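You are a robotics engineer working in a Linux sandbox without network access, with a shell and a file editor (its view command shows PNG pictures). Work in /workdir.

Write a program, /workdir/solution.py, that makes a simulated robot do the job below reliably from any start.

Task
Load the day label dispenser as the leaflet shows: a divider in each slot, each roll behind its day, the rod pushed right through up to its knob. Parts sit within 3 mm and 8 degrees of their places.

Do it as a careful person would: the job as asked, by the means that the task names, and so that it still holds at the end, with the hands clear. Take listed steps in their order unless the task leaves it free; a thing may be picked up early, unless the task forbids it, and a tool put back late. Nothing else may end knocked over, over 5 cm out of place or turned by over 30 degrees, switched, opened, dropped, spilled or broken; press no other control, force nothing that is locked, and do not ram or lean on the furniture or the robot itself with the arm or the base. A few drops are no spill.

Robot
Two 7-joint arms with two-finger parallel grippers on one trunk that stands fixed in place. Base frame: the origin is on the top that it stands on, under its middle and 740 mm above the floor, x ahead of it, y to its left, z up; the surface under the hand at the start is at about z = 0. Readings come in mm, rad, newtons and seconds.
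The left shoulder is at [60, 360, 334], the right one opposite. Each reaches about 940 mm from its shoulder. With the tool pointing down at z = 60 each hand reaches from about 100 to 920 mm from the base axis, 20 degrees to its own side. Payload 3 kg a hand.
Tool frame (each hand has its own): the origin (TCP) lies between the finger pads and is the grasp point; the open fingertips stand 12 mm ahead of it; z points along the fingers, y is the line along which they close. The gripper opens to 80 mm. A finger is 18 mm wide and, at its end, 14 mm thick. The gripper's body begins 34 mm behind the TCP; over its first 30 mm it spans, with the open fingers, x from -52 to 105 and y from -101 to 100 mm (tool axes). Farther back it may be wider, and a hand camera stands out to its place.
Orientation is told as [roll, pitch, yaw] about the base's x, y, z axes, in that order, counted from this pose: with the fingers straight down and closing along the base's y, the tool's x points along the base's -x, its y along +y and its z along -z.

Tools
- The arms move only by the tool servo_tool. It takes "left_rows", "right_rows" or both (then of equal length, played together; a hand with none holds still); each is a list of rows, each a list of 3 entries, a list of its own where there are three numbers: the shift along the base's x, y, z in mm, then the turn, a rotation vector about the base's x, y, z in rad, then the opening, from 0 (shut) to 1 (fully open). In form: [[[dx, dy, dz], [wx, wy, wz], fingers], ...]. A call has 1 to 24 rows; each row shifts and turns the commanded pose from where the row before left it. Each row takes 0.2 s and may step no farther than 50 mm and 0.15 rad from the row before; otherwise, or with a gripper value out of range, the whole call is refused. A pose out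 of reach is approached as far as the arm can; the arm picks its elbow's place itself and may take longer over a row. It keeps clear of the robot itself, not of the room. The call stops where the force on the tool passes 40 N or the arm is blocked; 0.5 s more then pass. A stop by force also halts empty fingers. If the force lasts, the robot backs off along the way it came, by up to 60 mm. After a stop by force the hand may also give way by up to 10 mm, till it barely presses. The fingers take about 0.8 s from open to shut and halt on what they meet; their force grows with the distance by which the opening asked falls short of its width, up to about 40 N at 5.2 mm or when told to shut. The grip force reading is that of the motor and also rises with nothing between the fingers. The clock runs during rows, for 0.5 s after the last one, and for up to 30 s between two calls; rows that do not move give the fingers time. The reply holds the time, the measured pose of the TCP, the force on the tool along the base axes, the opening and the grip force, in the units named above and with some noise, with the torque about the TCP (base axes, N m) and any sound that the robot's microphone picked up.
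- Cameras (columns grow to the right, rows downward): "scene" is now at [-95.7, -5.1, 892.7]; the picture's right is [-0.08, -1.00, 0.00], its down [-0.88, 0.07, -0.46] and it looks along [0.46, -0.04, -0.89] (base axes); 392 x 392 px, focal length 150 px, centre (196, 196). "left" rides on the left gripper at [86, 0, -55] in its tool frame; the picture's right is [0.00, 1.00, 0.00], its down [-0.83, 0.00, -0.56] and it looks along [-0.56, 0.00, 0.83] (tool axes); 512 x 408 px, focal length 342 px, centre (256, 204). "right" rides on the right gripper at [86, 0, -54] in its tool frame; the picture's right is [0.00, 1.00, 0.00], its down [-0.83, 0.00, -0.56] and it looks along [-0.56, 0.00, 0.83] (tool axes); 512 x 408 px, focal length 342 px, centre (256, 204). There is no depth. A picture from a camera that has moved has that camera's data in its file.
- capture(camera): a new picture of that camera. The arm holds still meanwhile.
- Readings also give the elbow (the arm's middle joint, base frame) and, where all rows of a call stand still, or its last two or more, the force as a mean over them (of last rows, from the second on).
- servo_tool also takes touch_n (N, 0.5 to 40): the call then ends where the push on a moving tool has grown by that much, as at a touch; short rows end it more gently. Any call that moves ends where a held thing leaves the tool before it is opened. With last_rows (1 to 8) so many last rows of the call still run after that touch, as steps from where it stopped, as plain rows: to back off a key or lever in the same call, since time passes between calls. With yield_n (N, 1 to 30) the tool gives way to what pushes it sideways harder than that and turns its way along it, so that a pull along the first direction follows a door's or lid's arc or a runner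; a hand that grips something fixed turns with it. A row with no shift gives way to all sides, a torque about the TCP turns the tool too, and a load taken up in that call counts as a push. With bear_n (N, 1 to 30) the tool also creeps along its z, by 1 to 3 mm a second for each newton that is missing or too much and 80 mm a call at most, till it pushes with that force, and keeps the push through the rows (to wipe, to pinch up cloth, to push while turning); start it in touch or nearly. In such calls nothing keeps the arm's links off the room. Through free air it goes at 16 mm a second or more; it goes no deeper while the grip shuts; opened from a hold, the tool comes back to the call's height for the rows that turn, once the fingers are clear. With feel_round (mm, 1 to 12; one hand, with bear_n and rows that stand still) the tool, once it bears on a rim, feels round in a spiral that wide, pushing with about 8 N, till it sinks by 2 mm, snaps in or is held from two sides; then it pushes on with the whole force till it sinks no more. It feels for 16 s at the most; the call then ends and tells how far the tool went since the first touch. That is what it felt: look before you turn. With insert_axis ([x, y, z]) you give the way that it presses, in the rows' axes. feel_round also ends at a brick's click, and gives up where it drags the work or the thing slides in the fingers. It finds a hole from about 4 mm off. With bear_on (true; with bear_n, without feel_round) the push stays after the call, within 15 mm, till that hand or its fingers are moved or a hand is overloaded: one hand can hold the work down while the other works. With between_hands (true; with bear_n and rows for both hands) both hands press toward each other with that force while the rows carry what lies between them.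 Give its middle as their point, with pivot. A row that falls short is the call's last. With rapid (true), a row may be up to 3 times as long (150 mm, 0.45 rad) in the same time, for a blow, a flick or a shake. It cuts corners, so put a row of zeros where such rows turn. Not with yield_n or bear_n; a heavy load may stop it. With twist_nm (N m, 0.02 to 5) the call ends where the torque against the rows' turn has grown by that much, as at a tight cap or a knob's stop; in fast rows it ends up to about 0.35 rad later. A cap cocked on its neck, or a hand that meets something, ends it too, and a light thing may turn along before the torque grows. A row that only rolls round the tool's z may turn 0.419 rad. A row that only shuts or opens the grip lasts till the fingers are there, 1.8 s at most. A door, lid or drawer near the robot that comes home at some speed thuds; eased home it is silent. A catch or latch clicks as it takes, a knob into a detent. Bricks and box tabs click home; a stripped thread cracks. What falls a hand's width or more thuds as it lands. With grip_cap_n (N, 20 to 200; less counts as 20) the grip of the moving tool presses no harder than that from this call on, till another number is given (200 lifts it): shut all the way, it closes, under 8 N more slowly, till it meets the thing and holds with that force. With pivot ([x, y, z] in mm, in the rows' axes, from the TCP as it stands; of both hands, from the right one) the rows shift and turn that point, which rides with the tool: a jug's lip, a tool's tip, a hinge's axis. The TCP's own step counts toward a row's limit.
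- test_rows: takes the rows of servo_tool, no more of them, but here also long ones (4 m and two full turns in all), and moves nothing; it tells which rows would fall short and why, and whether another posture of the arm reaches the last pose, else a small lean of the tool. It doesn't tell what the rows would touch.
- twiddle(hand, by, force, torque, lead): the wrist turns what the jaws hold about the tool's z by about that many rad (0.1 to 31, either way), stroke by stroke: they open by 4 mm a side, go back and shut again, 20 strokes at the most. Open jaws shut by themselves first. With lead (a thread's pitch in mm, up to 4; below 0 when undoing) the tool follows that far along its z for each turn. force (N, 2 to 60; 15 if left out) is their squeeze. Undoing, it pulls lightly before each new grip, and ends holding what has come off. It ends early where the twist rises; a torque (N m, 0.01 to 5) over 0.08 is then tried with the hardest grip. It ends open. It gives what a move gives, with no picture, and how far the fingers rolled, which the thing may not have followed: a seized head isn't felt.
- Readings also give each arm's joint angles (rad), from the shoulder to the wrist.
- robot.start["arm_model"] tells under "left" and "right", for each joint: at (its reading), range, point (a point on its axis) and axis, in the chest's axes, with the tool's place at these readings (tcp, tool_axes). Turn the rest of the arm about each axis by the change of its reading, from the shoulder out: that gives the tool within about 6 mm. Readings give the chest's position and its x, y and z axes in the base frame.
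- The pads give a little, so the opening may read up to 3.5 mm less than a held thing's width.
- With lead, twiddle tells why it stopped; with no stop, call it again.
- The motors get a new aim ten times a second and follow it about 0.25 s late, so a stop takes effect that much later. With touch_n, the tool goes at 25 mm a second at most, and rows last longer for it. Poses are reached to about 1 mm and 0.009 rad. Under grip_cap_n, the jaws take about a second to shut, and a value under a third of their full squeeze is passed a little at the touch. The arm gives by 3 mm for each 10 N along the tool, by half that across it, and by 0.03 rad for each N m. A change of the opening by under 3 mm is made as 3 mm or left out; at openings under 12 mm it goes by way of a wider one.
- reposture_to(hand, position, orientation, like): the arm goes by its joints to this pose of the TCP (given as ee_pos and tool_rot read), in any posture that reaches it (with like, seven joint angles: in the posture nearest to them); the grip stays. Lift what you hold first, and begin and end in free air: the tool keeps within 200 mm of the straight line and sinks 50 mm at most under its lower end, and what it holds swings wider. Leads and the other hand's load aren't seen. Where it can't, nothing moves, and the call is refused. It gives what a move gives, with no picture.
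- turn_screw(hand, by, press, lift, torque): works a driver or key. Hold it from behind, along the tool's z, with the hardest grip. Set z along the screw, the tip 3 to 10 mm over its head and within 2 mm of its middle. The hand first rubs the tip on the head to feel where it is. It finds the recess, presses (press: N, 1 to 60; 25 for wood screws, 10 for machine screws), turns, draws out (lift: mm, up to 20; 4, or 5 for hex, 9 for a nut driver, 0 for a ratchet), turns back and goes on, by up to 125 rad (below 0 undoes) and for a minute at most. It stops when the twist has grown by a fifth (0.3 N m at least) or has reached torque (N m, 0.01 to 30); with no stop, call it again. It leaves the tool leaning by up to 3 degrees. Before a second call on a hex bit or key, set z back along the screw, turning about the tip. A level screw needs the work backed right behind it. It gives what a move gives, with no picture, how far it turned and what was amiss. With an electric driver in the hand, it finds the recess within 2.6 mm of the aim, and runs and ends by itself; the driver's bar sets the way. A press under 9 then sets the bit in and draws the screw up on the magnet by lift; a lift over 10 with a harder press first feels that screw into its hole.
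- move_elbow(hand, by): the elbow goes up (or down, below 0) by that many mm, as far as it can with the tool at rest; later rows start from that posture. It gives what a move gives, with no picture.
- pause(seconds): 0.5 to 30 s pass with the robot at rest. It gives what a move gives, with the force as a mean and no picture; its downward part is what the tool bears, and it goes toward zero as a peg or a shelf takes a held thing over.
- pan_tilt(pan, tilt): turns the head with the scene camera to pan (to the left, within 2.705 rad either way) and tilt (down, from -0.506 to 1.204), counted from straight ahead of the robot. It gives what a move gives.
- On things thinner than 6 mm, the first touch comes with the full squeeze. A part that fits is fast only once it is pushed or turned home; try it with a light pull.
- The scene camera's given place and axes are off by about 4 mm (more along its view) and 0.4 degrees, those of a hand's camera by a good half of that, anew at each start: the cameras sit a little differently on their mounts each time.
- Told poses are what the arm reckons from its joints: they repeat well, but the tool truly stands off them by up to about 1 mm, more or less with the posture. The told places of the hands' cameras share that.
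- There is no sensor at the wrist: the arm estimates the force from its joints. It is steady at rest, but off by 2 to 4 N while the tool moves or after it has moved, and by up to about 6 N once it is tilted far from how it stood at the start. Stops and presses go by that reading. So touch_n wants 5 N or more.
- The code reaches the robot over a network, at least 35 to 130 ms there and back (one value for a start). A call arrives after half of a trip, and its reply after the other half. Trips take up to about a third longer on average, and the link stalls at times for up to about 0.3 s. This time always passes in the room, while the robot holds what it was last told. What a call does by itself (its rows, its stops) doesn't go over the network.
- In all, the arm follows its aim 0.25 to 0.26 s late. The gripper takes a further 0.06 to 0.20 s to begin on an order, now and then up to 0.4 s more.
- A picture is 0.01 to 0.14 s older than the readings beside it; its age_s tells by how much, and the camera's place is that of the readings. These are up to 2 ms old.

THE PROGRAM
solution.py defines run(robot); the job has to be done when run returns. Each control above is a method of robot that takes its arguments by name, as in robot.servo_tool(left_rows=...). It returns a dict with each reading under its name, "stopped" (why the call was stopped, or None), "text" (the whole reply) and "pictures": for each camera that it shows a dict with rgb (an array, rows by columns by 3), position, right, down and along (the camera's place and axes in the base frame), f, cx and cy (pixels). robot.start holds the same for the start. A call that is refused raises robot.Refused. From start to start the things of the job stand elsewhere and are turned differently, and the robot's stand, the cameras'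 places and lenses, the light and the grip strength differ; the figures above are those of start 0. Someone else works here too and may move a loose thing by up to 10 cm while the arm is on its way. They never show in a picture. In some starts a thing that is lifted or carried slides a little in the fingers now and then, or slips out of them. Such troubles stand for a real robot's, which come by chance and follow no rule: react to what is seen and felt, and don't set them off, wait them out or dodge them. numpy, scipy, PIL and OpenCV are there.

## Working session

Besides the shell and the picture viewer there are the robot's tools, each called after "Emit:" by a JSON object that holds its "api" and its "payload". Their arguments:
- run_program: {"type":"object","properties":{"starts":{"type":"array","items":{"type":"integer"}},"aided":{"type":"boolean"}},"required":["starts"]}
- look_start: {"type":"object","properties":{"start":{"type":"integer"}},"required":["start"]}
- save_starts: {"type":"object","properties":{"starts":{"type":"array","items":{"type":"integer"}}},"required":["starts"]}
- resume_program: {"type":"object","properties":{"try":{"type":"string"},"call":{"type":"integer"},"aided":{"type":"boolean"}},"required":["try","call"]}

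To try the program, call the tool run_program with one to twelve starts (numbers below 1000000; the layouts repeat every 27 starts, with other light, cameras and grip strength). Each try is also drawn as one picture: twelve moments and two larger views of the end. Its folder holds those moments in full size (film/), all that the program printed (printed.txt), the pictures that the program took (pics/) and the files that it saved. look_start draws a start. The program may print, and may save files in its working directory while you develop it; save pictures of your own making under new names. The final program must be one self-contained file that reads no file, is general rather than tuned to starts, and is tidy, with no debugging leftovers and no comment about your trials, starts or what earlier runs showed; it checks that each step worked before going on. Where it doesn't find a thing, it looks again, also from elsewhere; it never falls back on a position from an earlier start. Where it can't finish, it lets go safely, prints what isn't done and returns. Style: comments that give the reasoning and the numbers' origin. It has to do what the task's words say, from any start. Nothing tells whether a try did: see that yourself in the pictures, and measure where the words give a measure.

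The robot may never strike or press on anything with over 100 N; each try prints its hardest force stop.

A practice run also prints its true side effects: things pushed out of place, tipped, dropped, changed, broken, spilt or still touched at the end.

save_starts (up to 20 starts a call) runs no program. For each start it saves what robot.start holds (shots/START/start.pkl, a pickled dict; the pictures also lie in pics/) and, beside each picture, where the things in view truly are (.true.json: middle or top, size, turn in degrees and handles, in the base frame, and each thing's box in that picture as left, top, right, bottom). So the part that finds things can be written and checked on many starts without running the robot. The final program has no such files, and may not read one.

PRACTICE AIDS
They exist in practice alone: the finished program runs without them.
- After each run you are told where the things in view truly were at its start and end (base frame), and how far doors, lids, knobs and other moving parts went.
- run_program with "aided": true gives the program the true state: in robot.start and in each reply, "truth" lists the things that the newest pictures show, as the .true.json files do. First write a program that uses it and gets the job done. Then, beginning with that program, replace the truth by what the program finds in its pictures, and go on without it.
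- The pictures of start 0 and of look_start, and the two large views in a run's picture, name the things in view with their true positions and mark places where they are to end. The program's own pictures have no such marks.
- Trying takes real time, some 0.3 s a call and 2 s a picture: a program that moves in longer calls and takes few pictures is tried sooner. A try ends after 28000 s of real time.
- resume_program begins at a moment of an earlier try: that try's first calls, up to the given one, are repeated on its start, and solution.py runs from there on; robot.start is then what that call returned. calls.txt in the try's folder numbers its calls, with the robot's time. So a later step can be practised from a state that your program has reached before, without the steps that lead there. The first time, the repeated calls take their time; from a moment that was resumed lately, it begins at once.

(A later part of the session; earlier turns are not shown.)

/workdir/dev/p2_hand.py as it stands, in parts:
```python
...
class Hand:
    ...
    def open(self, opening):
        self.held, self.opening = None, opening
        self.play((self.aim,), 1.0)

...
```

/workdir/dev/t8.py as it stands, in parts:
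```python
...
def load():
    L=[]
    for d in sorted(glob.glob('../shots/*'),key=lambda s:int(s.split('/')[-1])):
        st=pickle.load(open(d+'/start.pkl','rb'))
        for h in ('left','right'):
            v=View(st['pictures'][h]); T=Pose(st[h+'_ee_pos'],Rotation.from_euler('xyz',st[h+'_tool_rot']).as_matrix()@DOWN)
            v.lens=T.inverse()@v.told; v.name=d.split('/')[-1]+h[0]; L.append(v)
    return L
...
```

```bash
cd /workdir && python - <<'E'
import glob,pickle,numpy as np,os
for R in sorted(glob.glob('runs/0*')):
    fs=sorted(glob.glob(R+'/v*.pkl'),key=lambda f:int(f.split('/v')[-1][:-4]))
    last={}
    for f in fs:
        try: T=pickle.load(open(f,'rb'))['truth'] or []
        except Exception: continue
        for t in T:
            n=t['name']
            if not any(k in n for k in ('day label','tray')): continue
            c=np.array(t['centre'])
            if n in last and np.linalg.norm(c-last[n][0])>12: print(R,f[-7:-4],n,last[n],'->',c,t['yaw'])
            last[n]=(c,t['yaw'])
E
ls runs | wc -l
```

```text
runs/012_start1 144 monday label roll (array([357., 198.,  31.]), -90.0) -> [354.  15. 108.] -99.0
runs/012_start1 150 monday label roll (array([354.,  15., 108.]), -99.0) -> [359.  12.  45.] -99.0
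runs/012_start6 125 monday label roll (array([357., 198.,  31.]), -90.0) -> [325.   6. 108.] -106.0
runs/012_start6 131 monday label roll (array([325.,   6., 108.]), -106.0) -> [327.   6.  45.] -106.0
runs/013_start6 025 tuesday label roll (array([232., 186.,  31.]), -90.0) -> [316. -25. 110.] -105.0
runs/013_start6 031 tuesday label roll (array([316., -25., 110.]), -105.0) -> [319. -25.  45.] -105.0
runs/013_start6 043 wednesday label roll (array([232., 302.,  31.]), -90.0) -> [309. -55. 110.] -104.0
runs/013_start6 049 wednesday label roll (array([309., -55., 110.]), -104.0) -> [309. -56.  45.] -104.0
runs/013_start6 061 thursday label roll (array([357., 136.,  31.]), -90.0) -> [300. -85. 109.] -104.0
runs/013_start6 067 thursday label roll (array([300., -85., 109.]), -104.0) -> [301. -88.  45.] -104.0
runs/013_start6 079 friday label roll (array([232., 244.,  31.]), -90.0) -> [ 290. -118.  109.] -105.0
runs/013_start6 085 friday label roll (array([ 290., -118.,  109.]), -105.0) -> [ 292. -121.   45.] -105.0
runs/013_start6 097 saturday label roll (array([357., 260.,  31.]), -90.0) -> [ 282. -148.  108.] -105.0
runs/013_start6 103 saturday label roll (array([ 282., -148.,  108.]), -105.0) -> [ 284. -152.   45.] -105.0
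runs/013_start6 115 sunday label roll (array([232., 128.,  31.]), -90.0) -> [ 274. -181.  109.] -105.0
runs/013_start6 121 sunday label roll (array([ 274., -181.,  109.]), -105.0) -> [ 276. -184.   45.] -105.0
runs/014_start18 126 monday label roll (array([357., 198.,  31.]), -90.0) -> [361.  24. 108.] -88.0
runs/014_start18 132 monday label roll (array([361.,  24., 108.]), -88.0) -> [364.  25.  45.] -88.0
runs/014_start18 144 tuesday label roll (array([232., 186.,  31.]), -90.0) -> [364.  -8. 108.] -88.0
runs/014_start18 150 tuesday label roll (array([364.,  -8., 108.]), -88.0) -> [367.  -8.  45.] -88.0
runs/014_start6 135 monday label roll (array([357., 198.,  31.]), -90.0) -> [323.   6. 108.] -106.0
runs/014_start6 141 monday label roll (array([323.,   6., 108.]), -106.0) -> [323.   7.  45.] -105.0
runs/014_start6 153 tuesday label roll (array([232., 186.,  31.]), -90.0) -> [317. -26. 108.] -106.0
runs/014_start6 159 tuesday label roll (array([317., -26., 108.]), -106.0) -> [317. -25.  45.] -106.0
runs/014_start6 171 wednesday label roll (array([232., 302.,  31.]), -90.0) -> [308. -57. 107.] -106.0
runs/014_start6 177 wednesday label roll (array([308., -57., 107.]), -106.0) -> [310. -58.  45.] -106.0
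runs/014_start6 189 thursday label roll (array([357., 136.,  31.]), -90.0) -> [299. -89. 107.] -105.0
runs/014_start6 195 thursday label roll (array([299., -89., 107.]), -105.0) -> [300. -89.  45.] -105.0
runs/014_start6 207 friday label roll (array([232., 244.,  31.]), -90.0) -> [ 290. -121.  106.] -106.0
runs/014_start6 214 friday label roll (array([ 290., -121.,  106.]), -106.0) -> [ 291. -121.   45.] -106.0
runs/014_start6 226 saturday label roll (array([357., 260.,  31.]), -90.0) -> [ 281. -153.  108.] -105.0
runs/014_start6 232 saturday label roll (array([ 281., -153.,  108.]), -105.0) -> [ 280. -152.   45.] -105.0
runs/014_start6 244 sunday label roll (array([232., 128.,  31.]), -90.0) -> [ 273. -182.  108.] -105.0
runs/014_start6 250 sunday label roll (array([ 273., -182.,  108.]), -105.0) -> [ 275. -184.   45.] -105.0
runs/014_start9 134 monday label roll (array([357., 198.,  31.]), -90.0) -> [397.  -2. 107.] -98.0
runs/014_start9 140 monday label roll (array([397.,  -2., 107.]), -98.0) -> [396.  -1.  45.] -98.0
runs/014_start9 152 tuesday label roll (array([232., 186.,  31.]), -90.0) -> [394. -36. 106.] -97.0
runs/014_start9 158 tuesday label roll (array([394., -36., 106.]), -97.0) -> [392. -34.  45.] -97.0
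runs/014_start9 170 wednesday label roll (array([232., 302.,  31.]), -90.0) -> [388. -68. 106.] -97.0
runs/014_start9 176 wednesday label roll (array([388., -68., 106.]), -97.0) -> [392. -68.  45.] -98.0
runs/014_start9 188 thursday label roll (array([357., 136.,  31.]), -90.0) -> [ 385. -102.  106.] -97.0
runs/014_start9 194 thursday label roll (array([ 385., -102.,  106.]), -97.0) -> [ 387. -101.   45.] -98.0
runs/014_start9 206 friday label roll (array([232., 244.,  31.]), -90.0) -> [ 380. -135.  106.] -97.0
runs/014_start9 212 friday label roll (array([ 380., -135.,  106.]), -97.0) -> [ 382. -134.   45.] -98.0
runs/014_start9 224 saturday label roll (array([357., 260.,  31.]), -90.0) -> [ 376. -167.  106.] -97.0
runs/014_start9 230 saturday label roll (array([ 376., -167.,  106.]), -97.0) -> [ 379. -167.   45.] -98.0
runs/014_start9 242 sunday label roll (array([232., 128.,  31.]), -90.0) -> [ 372. -199.  106.] -97.0
runs/014_start9 248 sunday label roll (array([ 372., -199.,  106.]), -97.0) -> [ 373. -199.   45.] -97.0
runs/015_start12 124 monday label roll (array([357., 198.,  31.]), -90.0) -> [359.  87.  23.] -90.0
runs/015_start12 135 tuesday label roll (array([232., 186.,  31.]), -90.0) -> [364. -10. 109.] -89.0
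runs/015_start12 141 tuesday label roll (array([364., -10., 109.]), -89.0) -> [369.  -9.  45.] -88.0
runs/015_start12 164 thursday label roll (array([357., 137.,  31.]), -90.0) -> [369. -77. 106.] -88.0
runs/015_start12 170 thursday label roll (array([369., -77., 106.]), -88.0) -> [370. -77.  45.] -88.0
runs/015_start12 182 friday label roll (array([232., 244.,  31.]), -90.0) -> [ 369. -110.  106.] -88.0
runs/015_start12 189 friday label roll (array([ 369., -110.,  106.]), -88.0) -> [ 367. -109.   45.] -88.0
runs/015_start12 204 saturday label roll (array([357., 260.,  31.]), -90.0) -> [359. 147.  31.] -92.0
runs/015_start12 218 sunday label roll (array([232., 128.,  31.]), -90.0) -> [ 370. -153.   46.] -97.0
runs/015_start2 129 monday label roll (array([357., 198.,  31.]), -90.0) -> [317.   1. 108.] -95.0
runs/015_start2 135 monday label roll (array([317.,   1., 108.]), -95.0) -> [317.   0.  45.] -94.0
runs/015_start2 150 tuesday label roll (array([232., 186.,  31.]), -90.0) -> [97. 78. 27.] -105.0
runs/015_start2 161 wednesday label roll (array([232., 302.,  31.]), -90.0) -> [314. -67. 106.] -94.0
runs/015_start2 167 wednesday label roll (array([314., -67., 106.]), -94.0) -> [317. -66.  45.] -94.0
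runs/015_start2 182 thursday label roll (array([357., 136.,  31.]), -90.0) -> [339.  50.  27.] -92.0
runs/015_start2 193 friday label roll (array([232., 244.,  31.]), -90.0) -> [ 309. -132.  107.] -94.0
runs/015_start2 199 friday label roll (array([ 309., -132.,  107.]), -94.0) -> [ 311. -133.   45.] -94.0
runs/015_start2 211 saturday label roll (array([357., 260.,  31.]), -90.0) -> [ 305. -165.  106.] -94.0
runs/015_start2 217 saturday label roll (array([ 305., -165.,  106.]), -94.0) -> [ 305. -164.   45.] -94.0
runs/015_start2 231 sunday label roll (array([232., 128.,  31.]), -90.0) -> [193.  58.  20.] 90.0
runs/015_start3 113 monday label roll (array([357., 198.,  31.]), -90.0) -> [301.   6. 107.] -72.0
runs/015_start3 119 monday label roll (array([301.,   6., 107.]), -72.0) -> [304.   7.  45.] -72.0
runs/015_start3 131 tuesday label roll (array([232., 186.,  31.]), -90.0) -> [313. -27. 104.] -72.0
runs/015_start3 137 tuesday label roll (array([313., -27., 104.]), -72.0) -> [312. -27.  45.] -72.0
runs/015_start3 149 wednesday label roll (array([232., 302.,  31.]), -90.0) -> [322. -58. 106.] -73.0
runs/015_start3 155 wednesday label roll (array([322., -58., 106.]), -73.0) -> [319. -57.  45.] -72.0
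runs/015_start3 167 thursday label roll (array([357., 136.,  31.]), -90.0) -> [331. -90. 106.] -73.0
runs/015_start3 172 thursday label roll (array([331., -90., 106.]), -73.0) -> [331. -89.  45.] -73.0
runs/015_start3 183 friday label roll (array([232., 244.,  31.]), -90.0) -> [ 342. -120.  105.] -73.0
runs/015_start3 189 friday label roll (array([ 342., -120.,  105.]), -73.0) -> [ 339. -118.   45.] -72.0
runs/015_start7 021 day label dispenser (array([300., -98.,  33.]), -84.0) -> [361. -83.  33.] -84.0
runs/015_start7 121 monday label roll (array([357., 198.,  31.]), -90.0) -> [357.  15. 108.] -84.0
runs/015_start7 128 monday label roll (array([357.,  15., 108.]), -84.0) -> [356.  19.  45.] -84.0
runs/015_start7 139 tuesday label roll (array([232., 186.,  31.]), -90.0) -> [361. -18. 109.] -84.0
runs/015_start7 146 tuesday label roll (array([361., -18., 109.]), -84.0) -> [364. -15.  45.] -84.0
runs/015_start7 158 wednesday label roll (array([232., 302.,  31.]), -90.0) -> [365. -49. 108.] -83.0
runs/015_start7 164 wednesday label roll (array([365., -49., 108.]), -83.0) -> [365. -49.  45.] -84.0
runs/015_start7 176 thursday label roll (array([357., 136.,  31.]), -90.0) -> [368. -81. 107.] -84.0
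runs/015_start7 182 thursday label roll (array([368., -81., 107.]), -84.0) -> [371. -81.  45.] -84.0
runs/015_start7 193 friday label roll (array([232., 244.,  31.]), -90.0) -> [ 372. -115.  108.] -84.0
runs/015_start7 199 friday label roll (array([ 372., -115.,  108.]), -84.0) -> [ 371. -115.   45.] -84.0
runs/015_start7 211 saturday label roll (array([357., 260.,  31.]), -90.0) -> [ 376. -148.  108.] -83.0
runs/015_start7 217 saturday label roll (array([ 376., -148.,  108.]), -83.0) -> [ 378. -147.   45.] -83.0
runs/015_start7 228 sunday label roll (array([232., 128.,  31.]), -90.0) -> [ 379. -179.  108.] -84.0
runs/015_start7 233 sunday label roll (array([ 379., -179.,  108.]), -84.0) -> [ 380. -179.   45.] -84.0
runs/016_start0 153 tuesday label roll (array([226., 187.,  31.]), -90.0) -> [379. -13. 107.] -88.0
runs/016_start0 159 tuesday label roll (array([379., -13., 107.]), -88.0) -> [383. -14.  45.] -88.0
runs/016_start0 178 wednesday label roll (array([225., 302.,  31.]), -90.0) -> [383. -47.  45.] -90.0
runs/016_start0 194 thursday label roll (array([351., 137.,  31.]), -90.0) -> [382. -81. 108.] -88.0
runs/016_start0 200 thursday label roll (array([382., -81., 108.]), -88.0) -> [385. -80.  45.] -91.0
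runs/016_start5 132 monday label roll (array([357., 198.,  31.]), -90.0) -> [335.  20. 108.] -93.0
runs/016_start5 138 monday label roll (array([335.,  20., 108.]), -93.0) -> [336.  19.  45.] -94.0
runs/016_start5 154 tuesday label roll (array([232., 186.,  31.]), -90.0) -> [334. -15. 109.] -94.0
runs/016_start5 160 tuesday label roll (array([334., -15., 109.]), -94.0) -> [336. -15.  45.] -94.0
runs/016_start5 179 wednesday label roll (array([232., 302.,  31.]), -90.0) -> [231. 289.  31.] -87.0
runs/016_start5 195 thursday label roll (array([357., 136.,  31.]), -90.0) -> [331. -79. 108.] -94.0
runs/016_start5 201 thursday label roll (array([331., -79., 108.]), -94.0) -> [329. -79.  45.] -92.0
runs/016_start5 230 saturday label roll (array([357., 260.,  31.]), -90.0) -> [343.  64.  36.] -92.0
runs/016_start5 249 sunday label roll (array([232., 128.,  31.]), -90.0) -> [ 218. -175.   13.] 128.0
runs/016_start8 137 monday label roll (array([357., 198.,  31.]), -90.0) -> [213.  46.  13.] -59.0
runs/016_start8 156 tuesday label roll (array([232., 186.,  31.]), -90.0) -> [232. 168.  31.] -99.0
runs/016_start8 172 wednesday label roll (array([232., 302.,  31.]), -90.0) -> [320. -56. 109.] -105.0
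runs/016_start8 178 wednesday label roll (array([320., -56., 109.]), -105.0) -> [324. -58.  45.] -105.0
runs/016_start8 207 friday label roll (array([232., 244.,  31.]), -90.0) -> [ 305. -122.  108.] -105.0
runs/016_start8 213 friday label roll (array([ 305., -122.,  108.]), -105.0) -> [ 307. -122.   45.] -105.0
runs/016_start8 225 saturday label roll (array([357., 260.,  31.]), -90.0) -> [ 297. -154.  107.] -105.0
runs/016_start8 230 saturday label roll (array([ 297., -154.,  107.]), -105.0) -> [ 297. -155.   45.] -105.0
runs/017_start17 182 monday label roll (array([357., 198.,  31.]), -90.0) -> [377.   4. 109.] -106.0
runs/017_start17 188 monday label roll (array([377.,   4., 109.]), -106.0) -> [376.   6.  45.] -105.0
runs/017_start17 206 tuesday label roll (array([232., 186.,  31.]), -90.0) -> [370. -27. 108.] -105.0
runs/017_start17 212 tuesday label roll (array([370., -27., 108.]), -105.0) -> [371. -26.  45.] -104.0
runs/017_start17 230 wednesday label roll (array([232., 302.,  31.]), -90.0) -> [361. -60. 106.] -105.0
runs/017_start17 237 wednesday label roll (array([361., -60., 106.]), -105.0) -> [363. -59.  45.] -105.0
runs/017_start17 255 thursday label roll (array([357., 136.,  31.]), -90.0) -> [352. -88. 107.] -105.0
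runs/017_start17 262 thursday label roll (array([352., -88., 107.]), -105.0) -> [353. -89.  45.] -105.0
runs/017_start17 290 friday label roll (array([232., 244.,  31.]), -90.0) -> [ 344. -121.  105.] -105.0
runs/017_start17 296 friday label roll (array([ 344., -121.,  105.]), -105.0) -> [ 346. -122.   45.] -105.0
runs/017_start17 314 saturday label roll (array([355., 277.,  31.]), 52.0) -> [ 336. -154.  106.] 75.0
runs/017_start17 321 saturday label roll (array([ 336., -154.,  106.]), 75.0) -> [ 337. -154.   45.] 75.0
runs/017_start17 339 sunday label roll (array([232., 128.,  31.]), -90.0) -> [ 326. -185.  107.] -105.0
runs/017_start17 345 sunday label roll (array([ 326., -185.,  107.]), -105.0) -> [ 329. -186.   45.] -105.0
runs/017_start17 441 day label dispenser (array([344., -88.,  33.]), -105.0) -> [488.   9.  70.] -124.0
runs/017_start17 441 monday label roll (array([376.,   6.,  45.]), -105.0) -> [552.  86.  50.] -124.0
runs/017_start17 441 tuesday label roll (array([370., -25.,  45.]), -105.0) -> [535.  60.  60.] -124.0
runs/017_start17 441 wednesday label roll (array([364., -57.,  45.]), -105.0) -> [518.  34.  70.] -124.0
runs/017_start17 441 thursday label roll (array([354., -90.,  45.]), -105.0) -> [500.   8.  80.] -124.0
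runs/017_start17 441 friday label roll (array([ 346., -122.,   45.]), -105.0) -> [482. -18.  90.] -124.0
runs/017_start17 441 saturday label roll (array([ 338., -153.,   45.]), 75.0) -> [464. -44. 100.] 56.0
runs/017_start17 441 sunday label roll (array([ 329., -186.,   45.]), -105.0) -> [444. -69. 111.] -124.0
runs/017_start17 441 day label leaflet (array([597., -90., 133.]), -90.0) -> [ 651. -103.  133.] -104.0
runs/017_start17 447 day label dispenser (array([488.,   9.,  70.]), -124.0) -> [435.  -7.  33.] -152.0
runs/017_start17 447 monday label roll (array([552.,  86.,  50.]), -124.0) -> [525.  30.  45.] -152.0
runs/017_start17 447 tuesday label roll (array([535.,  60.,  60.]), -124.0) -> [496.  15.  45.] -152.0
runs/017_start17 447 wednesday label roll (array([518.,  34.,  70.]), -124.0) -> [465.   2.  45.] -152.0
runs/017_start17 447 thursday label roll (array([500.,   8.,  80.]), -124.0) -> [438. -17.  45.] -152.0
runs/017_start17 447 friday label roll (array([482., -18.,  90.]), -124.0) -> [409. -33.  45.] -152.0
runs/017_start17 447 saturday label roll (array([464., -44., 100.]), 56.0) -> [379. -47.  45.] 28.0
runs/017_start17 447 sunday label roll (array([444., -69., 111.]), -124.0) -> [351. -58.  45.] -152.0
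runs/017_start17 450 white roll tray (array([327., 215.,   6.]), -90.0) -> [328. 264.   6.] -84.0
< truncated lines 148-152 >
... wednesday label roll (array([234., 313.,  31.]), -18.0) -> [366. -41. 107.] -88.0
runs/017_start18 246 wednesday label roll (array([366., -41., 107.]), -88.0) -> [367. -43.  45.] -88.0
runs/017_start18 274 thursday label roll (array([357., 136.,  31.]), -90.0) -> [365. -75. 107.] -89.0
runs/017_start18 280 thursday label roll (array([365., -75., 107.]), -89.0) -> [368. -73.  45.] -88.0
runs/017_start18 298 friday label roll (array([232., 244.,  31.]), -90.0) -> [ 368. -106.  109.] -88.0
runs/017_start18 304 friday label roll (array([ 368., -106.,  109.]), -88.0) -> [ 367. -107.   45.] -88.0
runs/017_start18 322 saturday label roll (array([357., 260.,  31.]), -90.0) -> [ 369. -139.  108.] -88.0
runs/017_start18 328 saturday label roll (array([ 369., -139.,  108.]), -88.0) -> [ 371. -140.   45.] -88.0
runs/017_start18 346 sunday label roll (array([232., 128.,  31.]), -90.0) -> [ 370. -172.  108.] -88.0
runs/017_start18 353 sunday label roll (array([ 370., -172.,  108.]), -88.0) -> [ 372. -172.   45.] -88.0
runs/023_start11 190 monday label roll (array([357., 298.,  31.]), -90.0) -> [389. 114. 107.] -97.0
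runs/023_start11 196 monday label roll (array([389., 114., 107.]), -97.0) -> [392. 114.  45.] -97.0
runs/023_start11 214 tuesday label roll (array([232., 286.,  31.]), -90.0) -> [386.  80. 108.] -97.0
runs/023_start11 220 tuesday label roll (array([386.,  80., 108.]), -97.0) -> [388.  82.  45.] -97.0
runs/023_start11 238 wednesday label roll (array([232., 402.,  31.]), -90.0) -> [383.  47. 108.] -97.0
runs/023_start11 244 wednesday label roll (array([383.,  47., 108.]), -97.0) -> [384.  48.  45.] -97.0
runs/023_start11 262 thursday label roll (array([357., 236.,  31.]), -90.0) -> [379.  16. 104.] -97.0
runs/023_start11 268 thursday label roll (array([379.,  16., 104.]), -97.0) -> [376.  17.  45.] -97.0
runs/023_start11 286 friday label roll (array([232., 344.,  31.]), -90.0) -> [374. -17. 107.] -97.0
runs/023_start11 292 friday label roll (array([374., -17., 107.]), -97.0) -> [376. -17.  45.] -97.0
runs/023_start11 310 saturday label roll (array([357., 360.,  31.]), -90.0) -> [371. -49. 105.] -97.0
runs/023_start11 316 saturday label roll (array([371., -49., 105.]), -97.0) -> [368. -48.  45.] -97.0
runs/023_start11 334 sunday label roll (array([232., 228.,  31.]), -90.0) -> [366. -81. 108.] -97.0
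runs/023_start11 340 sunday label roll (array([366., -81., 108.]), -97.0) -> [368. -81.  45.] -97.0
runs/023_start13 181 monday label roll (array([336., 202.,  31.]), -91.0) -> [370.  -1. 107.] -110.0
runs/023_start13 187 monday label roll (array([370.,  -1., 107.]), -110.0) -> [373.  -3.  45.] -110.0
runs/023_start13 205 tuesday label roll (array([211., 193.,  31.]), -91.0) -> [359. -34. 108.] -109.0
runs/023_start13 211 tuesday label roll (array([359., -34., 108.]), -109.0) -> [362. -35.  45.] -109.0
runs/023_start13 229 wednesday label roll (array([213., 309.,  31.]), -91.0) -> [348. -63. 107.] -109.0
runs/023_start13 235 wednesday label roll (array([348., -63., 107.]), -109.0) -> [351. -66.  45.] -109.0
runs/023_start13 253 thursday label roll (array([335., 140.,  31.]), -91.0) -> [338. -96. 107.] -109.0
runs/023_start13 259 thursday label roll (array([338., -96., 107.]), -109.0) -> [339. -97.  45.] -109.0
runs/023_start13 277 friday label roll (array([212., 251.,  31.]), -91.0) -> [ 325. -128.  107.] -109.0
runs/023_start13 283 friday label roll (array([ 325., -128.,  107.]), -109.0) -> [ 330. -126.   45.] -109.0
runs/023_start13 301 saturday label roll (array([338., 264.,  31.]), -91.0) -> [ 316. -158.  108.] -109.0
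runs/023_start13 307 saturday label roll (array([ 316., -158.,  108.]), -109.0) -> [ 319. -159.   45.] -109.0
runs/023_start13 325 sunday label roll (array([210., 135.,  31.]), -91.0) -> [ 306. -188.  108.] -109.0
runs/023_start13 331 sunday label roll (array([ 306., -188.,  108.]), -109.0) -> [ 306. -189.   45.] -109.0
runs/023_start19 189 monday label roll (array([357., 298.,  31.]), -90.0) -> [391. 107. 108.] -101.0
runs/023_start19 195 monday label roll (array([391., 107., 108.]), -101.0) -> [396. 106.  45.] -101.0
runs/023_start19 213 tuesday label roll (array([232., 286.,  31.]), -90.0) -> [387.  74. 107.] -101.0
runs/023_start19 219 tuesday label roll (array([387.,  74., 107.]), -101.0) -> [386.  75.  45.] -102.0
runs/023_start19 237 wednesday label roll (array([232., 402.,  31.]), -90.0) -> [381.  41. 107.] -102.0
runs/023_start19 243 wednesday label roll (array([381.,  41., 107.]), -102.0) -> [383.  41.  45.] -102.0
runs/023_start19 261 thursday label roll (array([357., 236.,  31.]), -90.0) -> [374.  10. 107.] -101.0
runs/023_start19 267 thursday label roll (array([374.,  10., 107.]), -101.0) -> [377.   9.  45.] -101.0
runs/023_start19 285 friday label roll (array([232., 344.,  31.]), -90.0) -> [368. -23. 109.] -101.0
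runs/023_start19 291 friday label roll (array([368., -23., 109.]), -101.0) -> [370. -23.  45.] -101.0
runs/023_start19 309 saturday label roll (array([357., 360.,  31.]), -90.0) -> [362. -55. 107.] -102.0
runs/023_start19 315 saturday label roll (array([362., -55., 107.]), -102.0) -> [365. -55.  45.] -102.0
runs/023_start19 333 sunday label roll (array([232., 228.,  31.]), -90.0) -> [356. -85. 108.] -102.0
runs/023_start19 339 sunday label roll (array([356., -85., 108.]), -102.0) -> [358. -86.  45.] -102.0
runs/023_start8 189 monday label roll (array([357., 198.,  31.]), -90.0) -> [338.   5. 108.] -105.0
runs/023_start8 195 monday label roll (array([338.,   5., 108.]), -105.0) -> [342.   4.  45.] -105.0
runs/023_start8 213 tuesday label roll (array([232., 186.,  31.]), -90.0) -> [333. -28. 108.] -105.0
runs/023_start8 219 tuesday label roll (array([333., -28., 108.]), -105.0) -> [334. -27.  45.] -105.0
runs/023_start8 237 wednesday label roll (array([232., 302.,  31.]), -90.0) -> [324. -59. 102.] -105.0
runs/023_start8 243 wednesday label roll (array([324., -59., 102.]), -105.0) -> [321. -58.  45.] -105.0
runs/023_start8 261 thursday label roll (array([357., 136.,  31.]), -90.0) -> [314. -90. 107.] -105.0
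runs/023_start8 267 thursday label roll (array([314., -90., 107.]), -105.0) -> [316. -91.  45.] -105.0
runs/023_start8 285 friday label roll (array([232., 244.,  31.]), -90.0) -> [ 305. -121.  107.] -105.0
runs/023_start8 291 friday label roll (array([ 305., -121.,  107.]), -105.0) -> [ 308. -121.   45.] -105.0
runs/023_start8 309 saturday label roll (array([357., 260.,  31.]), -90.0) -> [ 296. -152.  107.] -105.0
runs/023_start8 315 saturday label roll (array([ 296., -152.,  107.]), -105.0) -> [ 299. -154.   45.] -105.0
runs/023_start8 333 sunday label roll (array([232., 128.,  31.]), -90.0) -> [ 288. -186.  107.] -105.0
runs/023_start8 339 sunday label roll (array([ 288., -186.,  107.]), -105.0) -> [ 290. -187.   45.] -105.0
runs/024_start0 207 monday label roll (array([351., 200.,  31.]), -89.0) -> [380.  19. 108.] -88.0
runs/024_start0 213 monday label roll (array([380.,  19., 108.]), -88.0) -> [382.  19.  45.] -88.0
runs/024_start0 231 tuesday label roll (array([226., 187.,  31.]), -90.0) -> [380. -14. 107.] -88.0
runs/024_start0 237 tuesday label roll (array([380., -14., 107.]), -88.0) -> [383. -14.  45.] -88.0
runs/024_start0 255 wednesday label roll (array([225., 303.,  31.]), -90.0) -> [382. -48. 107.] -88.0
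runs/024_start0 261 wednesday label roll (array([382., -48., 107.]), -88.0) -> [384. -47.  45.] -88.0
runs/024_start0 279 thursday label roll (array([351., 137.,  31.]), -90.0) -> [383. -80. 109.] -89.0
runs/024_start0 285 thursday label roll (array([383., -80., 109.]), -89.0) -> [385. -80.  45.] -89.0
runs/024_start0 303 friday label roll (array([226., 245.,  31.]), -90.0) -> [ 384. -114.  108.] -89.0
runs/024_start0 309 friday label roll (array([ 384., -114.,  108.]), -89.0) -> [ 386. -114.   45.] -89.0
runs/024_start0 349 saturday label roll (array([350., 262.,  31.]), -89.0) -> [ 384. -146.  108.] -88.0
runs/024_start0 355 saturday label roll (array([ 384., -146.,  108.]), -88.0) -> [ 387. -146.   45.] -88.0
runs/024_start0 373 sunday label roll (array([226., 129.,  31.]), -90.0) -> [ 385. -178.  107.] -88.0
runs/024_start0 379 sunday label roll (array([ 385., -178.,  107.]), -88.0) -> [ 386. -178.   45.] -88.0
runs/024_start15 180 monday label roll (array([340., 301.,  31.]), -92.0) -> [360.  92. 108.] -92.0
runs/024_start15 186 monday label roll (array([360.,  92., 108.]), -92.0) -> [364.  92.  45.] -92.0
runs/024_start15 204 tuesday label roll (array([215., 293.,  31.]), -92.0) -> [360.  57. 108.] -92.0
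runs/024_start15 210 tuesday label roll (array([360.,  57., 108.]), -92.0) -> [362.  59.  45.] -92.0
runs/024_start15 228 wednesday label roll (array([218., 409.,  31.]), -92.0) -> [358.  24. 108.] -92.0
runs/024_start15 234 wednesday label roll (array([358.,  24., 108.]), -92.0) -> [361.  25.  45.] -92.0
runs/024_start15 252 thursday label roll (array([339., 239.,  31.]), -92.0) -> [357.  -9. 110.] -92.0
runs/024_start15 258 thursday label roll (array([357.,  -9., 110.]), -92.0) -> [358.  -6.  45.] -92.0
runs/024_start15 276 friday label roll (array([217., 351.,  31.]), -92.0) -> [356. -38. 109.] -92.0
runs/024_start15 282 friday label roll (array([356., -38., 109.]), -92.0) -> [358. -39.  45.] -92.0
runs/024_start15 300 saturday label roll (array([342., 363.,  31.]), -92.0) -> [354. -74. 107.] -92.0
runs/024_start15 306 saturday label roll (array([354., -74., 107.]), -92.0) -> [357. -74.  45.] -92.0
runs/024_start15 324 sunday label roll (array([214., 235.,  31.]), -92.0) -> [ 354. -107.  107.] -92.0
runs/024_start15 330 sunday label roll (array([ 354., -107.,  107.]), -92.0) -> [ 356. -106.   45.] -92.0
runs/024_start21 179 monday label roll (array([357., 198.,  31.]), -90.0) -> [295.   9. 110.] -85.0
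runs/024_start21 185 monday label roll (array([295.,   9., 110.]), -85.0) -> [298.  11.  45.] -84.0
runs/024_start21 203 tuesday label roll (array([232., 186.,  31.]), -90.0) -> [298. -22. 110.] -84.0
runs/024_start21 209 tuesday label roll (array([298., -22., 110.]), -84.0) -> [301. -21.  45.] -84.0
runs/024_start21 227 wednesday label roll (array([232., 302.,  31.]), -90.0) -> [301. -54. 109.] -84.0
runs/024_start21 233 wednesday label roll (array([301., -54., 109.]), -84.0) -> [303. -54.  45.] -84.0
runs/024_start21 269 thursday label roll (array([358., 136.,  31.]), -90.0) -> [305. -88. 110.] -84.0
runs/024_start21 274 thursday label roll (array([305., -88., 110.]), -84.0) -> [308. -89.  45.] -84.0
runs/024_start21 292 friday label roll (array([232., 244.,  31.]), -90.0) -> [ 309. -121.  110.] -84.0
runs/024_start21 298 friday label roll (array([ 309., -121.,  110.]), -84.0) -> [ 309. -121.   45.] -84.0
runs/024_start21 318 saturday label roll (array([355., 274.,  31.]), -91.0) -> [462. -80.  27.] -93.0
runs/024_start21 339 saturday label roll (array([462., -80.,  27.]), -93.0) -> [ 313. -152.  109.] -84.0
runs/024_start21 345 saturday label roll (array([ 313., -152.,  109.]), -84.0) -> [ 310. -153.   45.] -84.0
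runs/024_start21 363 sunday label roll (array([232., 128.,  31.]), -90.0) -> [ 315. -185.  109.] -84.0
runs/024_start21 369 sunday label roll (array([ 315., -185.,  109.]), -84.0) -> [ 318. -185.   45.] -84.0
runs/025_start13 051 monday label roll (array([336., 209.,  31.]), -92.0) -> [338. 194.  31.] -92.0
runs/025_start13 072 monday label roll (array([338., 194.,  31.]), -92.0) -> [370.  -3. 108.] -109.0
runs/025_start13 078 monday label roll (array([370.,  -3., 108.]), -109.0) -> [370.  -3.  45.] -109.0
runs/025_start13 119 tuesday label roll (array([211., 192.,  31.]), -91.0) -> [274.   6.  13.] 80.0
runs/025_start13 164 tuesday label roll (array([274.,   6.,  13.]), 80.0) -> [360.   9. 167.] 82.0
runs/025_start13 178 tuesday label roll (array([360.,   9., 167.]), 82.0) -> [79. 47. 27.] 105.0
runs/025_start13 207 tuesday label roll (array([79., 47., 27.]), 105.0) -> [360. -33. 109.] 71.0
runs/025_start13 213 tuesday label roll (array([360., -33., 109.]), 71.0) -> [360. -33.  45.] 71.0
runs/025_start13 231 wednesday label roll (array([213., 309.,  31.]), -91.0) -> [349. -64. 109.] -109.0
runs/025_start13 237 wednesday label roll (array([349., -64., 109.]), -109.0) -> [352. -66.  45.] -109.0
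runs/025_start13 255 thursday label roll (array([335., 140.,  31.]), -91.0) -> [339. -96. 109.] -110.0
runs/025_start13 261 thursday label roll (array([339., -96., 109.]), -110.0) -> [341. -96.  45.] -110.0
runs/025_start13 281 friday label roll (array([212., 251.,  31.]), -91.0) -> [201. -57.  13.] -121.0
runs/025_start13 301 friday label roll (array([201., -57.,  13.]), -121.0) -> [255. -44.  13.] 51.0
runs/025_start13 319 friday label roll (array([255., -44.,  13.]), 51.0) -> [360.  -9. 167.] 90.0
runs/025_start13 331 friday label roll (array([360.,  -8., 167.]), 90.0) -> [ 327. -129.  115.] 71.0
runs/025_start13 338 friday label roll (array([ 327., -129.,  115.]), 71.0) -> [ 329. -129.   45.] 71.0
runs/025_start13 357 saturday label roll (array([338., 264.,  31.]), -91.0) -> [ 317. -159.  107.] -110.0
runs/025_start13 363 saturday label roll (array([ 317., -159.,  107.]), -110.0) -> [ 319. -160.   45.] -109.0
runs/025_start13 381 sunday label roll (array([210., 135.,  31.]), -91.0) -> [ 306. -191.  108.] -110.0
runs/025_start13 387 sunday label roll (array([ 306., -191.,  108.]), -110.0) -> [ 306. -190.   45.] -110.0
runs/026_start11 030 monday label roll (array([357., 298.,  31.]), -90.0) -> [355. 282.  31.] -90.0
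runs/026_start11 048 monday label roll (array([355., 282.,  31.]), -90.0) -> [387. 115. 110.] -97.0
runs/026_start11 054 monday label roll (array([387., 115., 110.]), -97.0) -> [389. 115.  45.] -97.0
runs/026_start11 074 tuesday label roll (array([232., 286.,  31.]), -90.0) -> [185. 282.  31.] -90.0
runs/026_start11 180 tuesday label roll (array([185., 282.,  31.]), -90.0) -> [211. 256.  31.] -91.0
runs/029_start2 433 monday label roll (array([357., 198.,  31.]), -90.0) -> [303. 206.  31.] -99.0
runs/029_start2 433 tuesday label roll (array([232., 186.,  31.]), -90.0) -> [180. 213.  31.] -99.0
runs/029_start2 433 wednesday label roll (array([232., 302.,  31.]), -90.0) -> [199. 329.  31.] -99.0
runs/029_start2 433 thursday label roll (array([357., 136.,  31.]), -90.0) -> [297. 143.  31.] -99.0
runs/029_start2 433 friday label roll (array([232., 244.,  31.]), -90.0) -> [188. 273.  31.] -99.0
runs/029_start2 433 saturday label roll (array([357., 260.,  31.]), -90.0) -> [313. 266.  31.] -99.0
runs/029_start2 433 sunday label roll (array([232., 128.,  31.]), -90.0) -> [173. 158.  31.] -99.0
runs/029_start2 433 day label leaflet (array([597., -90., 133.]), -90.0) -> [524. 108. 133.] -99.0
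runs/029_start2 451 white roll tray (array([327., 215.,   6.]), -90.0) -> [279. 229.   6.] -99.0
runs/029_start2 473 day label leaflet (array([524., 108., 133.]), -99.0) -> [560. 116. 133.] -107.0
runs/029_start2 475 day label leaflet (array([560., 116., 133.]), -107.0) -> [574. 102. 133.] -111.0
51
```

Emit:
{"api": "run_program", "payload": {"starts": [2,7,10], "aided": true}}

```text
start 2: the program ran to its end; ended at 422 s after 328 calls; force stops 0; side effects: none; picture: runs/030_start2/film.png
truly, at the start (base frame, mm): day label dispenser middle [304.0, -99.0, 33.0], turned -94.0 degrees; monday label roll middle [357.0, 198.0, 31.0], turned -90.0 degrees; tuesday label roll middle [232.0, 186.0, 31.0], turned -90.0 degrees; wednesday label roll middle [232.0, 302.0, 31.0], turned -90.0 degrees; thursday label roll middle [357.0, 136.0, 31.0], turned -90.0 degrees; friday label roll middle [232.0, 244.0, 31.0], turned -90.0 degrees; saturday label roll middle [357.0, 260.0, 31.0], turned -90.0 degrees; sunday label roll middle [232.0, 128.0, 31.0], turned -90.0 degrees; roll divider middle [232.0, -295.0, 36.0], turned -90.0 degrees; roll divider middle [232.0, -345.0, 36.0], turned -90.0 degrees; roll divider middle [232.0, -395.0, 36.0], turned -90.0 degrees; roll divider middle [347.0, -345.0, 36.0], turned -90.0 degrees; roll divider middle [347.0, -395.0, 36.0], turned -90.0 degrees; dispenser rod middle [327.0, -470.0, 18.0], turned 180.0 degrees; day label leaflet middle [597.0, -90.0, 133.0], turned -90.0 degrees; black divider tray middle [327.0, -395.0, 10.0], turned -90.0 degrees
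truly, at the end (base frame, mm): day label dispenser middle [304.0, -99.0, 33.0], turned -94.0 degrees; monday label roll middle [357.0, 198.0, 31.0], turned -90.0 degrees; tuesday label roll middle [232.0, 186.0, 31.0], turned -90.0 degrees; wednesday label roll middle [232.0, 302.0, 31.0], turned -90.0 degrees; thursday label roll middle [357.0, 136.0, 31.0], turned -90.0 degrees; friday label roll middle [232.0, 244.0, 31.0], turned -90.0 degrees; saturday label roll middle [357.0, 260.0, 31.0], turned -90.0 degrees; sunday label roll middle [232.0, 128.0, 31.0], turned -90.0 degrees; roll divider middle [232.0, -294.0, 36.0], turned -90.0 degrees; roll divider middle [254.0, -247.0, 22.0], turned -112.0 degrees; roll divider middle [347.0, -295.0, 36.0], turned -90.0 degrees; roll divider middle [347.0, -395.0, 36.0], turned -90.0 degrees; dispenser rod middle [327.0, -470.0, 18.0], turned 180.0 degrees; black divider tray middle [327.0, -394.0, 10.0], turned -90.0 degrees; white roll tray middle [327.0, 215.0, 6.0], turned -90.0 degrees
Trouble: the part slipped out of the fingers.
Trouble: no hand can get at the divider.
Trouble: no hand can get at the divider.
Trouble: no hand can get at the divider.
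Trouble: no hand can get at the divider.
Trouble: no hand can get at the divider.
Trouble: no hand can get at the divider.
Trouble: no hand can get at the divider.
Trouble: no hand can get at the divider.
Trouble: no hand can get at the divider.
Trouble: no hand can get at the divider.
Trouble: no hand can get at the divider.
Giving up: a step failed time after time. Not in place: divider 3, divider 4, divider 5, divider 6, Monday roll, Tuesday roll, Wednesday roll, Thursday roll, Friday roll, Saturday roll, Sunday roll, rod.

start 7: the program ran to its end; ended at 848 s after 766 calls; force stops 0; side effects: none; picture: runs/030_start7/film.png
truly, at the start (base frame, mm): day label dispenser middle [300.0, -98.0, 33.0], turned -84.0 degrees; monday label roll middle [357.0, 198.0, 31.0], turned -90.0 degrees; tuesday label roll middle [232.0, 186.0, 31.0], turned -90.0 degrees; wednesday label roll middle [232.0, 302.0, 31.0], turned -90.0 degrees; thursday label roll middle [357.0, 136.0, 31.0], turned -90.0 degrees; friday label roll middle [232.0, 244.0, 31.0], turned -90.0 degrees; saturday label roll middle [357.0, 260.0, 31.0], turned -90.0 degrees; sunday label roll middle [232.0, 128.0, 31.0], turned -90.0 degrees; roll divider middle [232.0, -295.0, 36.0], turned -90.0 degrees; roll divider middle [232.0, -345.0, 36.0], turned -90.0 degrees; roll divider middle [232.0, -395.0, 36.0], turned -90.0 degrees; roll divider middle [347.0, -295.0, 36.0], turned -90.0 degrees; roll divider middle [347.0, -345.0, 36.0], turned -90.0 degrees; roll divider middle [347.0, -395.0, 36.0], turned -90.0 degrees; dispenser rod middle [327.0, -470.0, 18.0], turned 180.0 degrees; day label leaflet middle [597.0, -90.0, 133.0], turned -90.0 degrees
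truly, at the end (base frame, mm): day label dispenser middle [300.0, -98.0, 33.0], turned -83.0 degrees; monday label roll middle [357.0, 198.0, 31.0], turned -90.0 degrees; tuesday label roll middle [232.0, 186.0, 31.0], turned -90.0 degrees; wednesday label roll middle [232.0, 302.0, 31.0], turned -90.0 degrees; thursday label roll middle [357.0, 136.0, 31.0], turned -90.0 degrees; friday label roll middle [232.0, 244.0, 31.0], turned -90.0 degrees; saturday label roll middle [357.0, 260.0, 31.0], turned -90.0 degrees; sunday label roll middle [232.0, 128.0, 31.0], turned -90.0 degrees; roll divider middle [251.0, -321.0, 18.0], turned -29.0 degrees; dispenser rod middle [327.0, -470.0, 18.0], turned 180.0 degrees; black divider tray middle [327.0, -395.0, 10.0], turned -90.0 degrees; day label leaflet middle [597.0, -90.0, 133.0], turned -90.0 degrees
Trouble: the divider doesn't go into its slot.
Trouble: the divider doesn't go into its slot.
Trouble: the divider doesn't go into its slot.
Trouble: the part slipped out of the fingers.
Trouble: the part slipped out of the fingers.
Trouble: no hand can get at the divider.
Trouble: no hand can get at the divider.
Trouble: no hand can get at the divider.
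Trouble: the divider is nowhere to be seen.
Trouble: no hand can get at the divider.
Trouble: no hand can get at the divider.
Trouble: no hand can get at the divider.
Trouble: no hand can get at the divider.
Trouble: no hand can get at the divider.
Trouble: no hand can get at the divider.
Trouble: no hand can get at the divider.
Trouble: no hand can get at the divider.
Giving up: a step failed time after time. Not in place: divider 5, divider 6, Monday roll, Tuesday roll, Wednesday roll, Thursday roll, Friday roll, Saturday roll, Sunday roll, rod.

start 10: the program ran to its end; ended at 373 s after 301 calls; force stops 1, the hardest at 40 N; side effects: none; picture: runs/030_start10/film.png
truly, at the start (base frame, mm): day label dispenser middle [323.0, -91.0, 33.0], turned -85.0 degrees; monday label roll middle [357.0, 198.0, 31.0], turned -90.0 degrees; tuesday label roll middle [232.0, 186.0, 31.0], turned -90.0 degrees; wednesday label roll middle [232.0, 302.0, 31.0], turned -90.0 degrees; thursday label roll middle [357.0, 136.0, 31.0], turned -90.0 degrees; friday label roll middle [232.0, 244.0, 31.0], turned -90.0 degrees; saturday label roll middle [357.0, 260.0, 31.0], turned -90.0 degrees; sunday label roll middle [232.0, 128.0, 31.0], turned -90.0 degrees; roll divider middle [232.0, -295.0, 36.0], turned -90.0 degrees; roll divider middle [232.0, -345.0, 36.0], turned -90.0 degrees; roll divider middle [232.0, -395.0, 36.0], turned -90.0 degrees; roll divider middle [347.0, -295.0, 36.0], turned -90.0 degrees; roll divider middle [347.0, -345.0, 36.0], turned -90.0 degrees; roll divider middle [347.0, -395.0, 36.0], turned -90.0 degrees; dispenser rod middle [327.0, -470.0, 18.0], turned -180.0 degrees; day label leaflet middle [597.0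, -90.0, 133.0], turned -90.0 degrees
truly, at the end (base frame, mm): day label dispenser middle [323.0, -91.0, 33.0], turned -85.0 degrees; monday label roll middle [357.0, 198.0, 31.0], turned -90.0 degrees; tuesday label roll middle [232.0, 186.0, 31.0], turned -90.0 degrees; wednesday label roll middle [232.0, 302.0, 31.0], turned -90.0 degrees; thursday label roll middle [357.0, 136.0, 31.0], turned -90.0 degrees; friday label roll middle [232.0, 244.0, 31.0], turned -90.0 degrees; saturday label roll middle [357.0, 260.0, 31.0], turned -90.0 degrees; sunday label roll middle [232.0, 128.0, 31.0], turned -90.0 degrees; roll divider middle [321.0, -7.0, 48.0], turned -84.0 degrees; roll divider middle [232.0, -345.0, 36.0], turned -90.0 degrees; roll divider middle [232.0, -395.0, 36.0], turned -90.0 degrees; roll divider middle [347.0, -295.0, 36.0], turned -90.0 degrees; roll divider middle [329.0, -47.0, 32.0], turned 56.0 degrees; roll divider middle [347.0, -395.0, 36.0], turned -90.0 degrees; dispenser rod middle [327.0, -470.0, 18.0], turned -180.0 degrees; black divider tray middle [327.0, -395.0, 10.0], turned -90.0 degrees
Trouble: the part slipped out of the fingers.
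Trouble: the part slipped out of the fingers.
Trouble: no hand can get at the divider.
Trouble: the fingers missed the part.
Trouble: no hand can get at the divider.
Trouble: no hand can get at the divider.
Trouble: no hand can get at the divider.
Trouble: no hand can get at the divider.
Trouble: no hand can get at the divider.
Trouble: no hand can get at the divider.
Trouble: no hand can get at the divider.
Trouble: no hand can get at the divider.
Giving up: a step failed time after time. Not in place: divider 1, divider 2, divider 3, divider 4, divider 5, divider 6, Monday roll, Tuesday roll, Wednesday roll, Thursday roll, Friday roll, Saturday roll, Sunday roll, rod.
```

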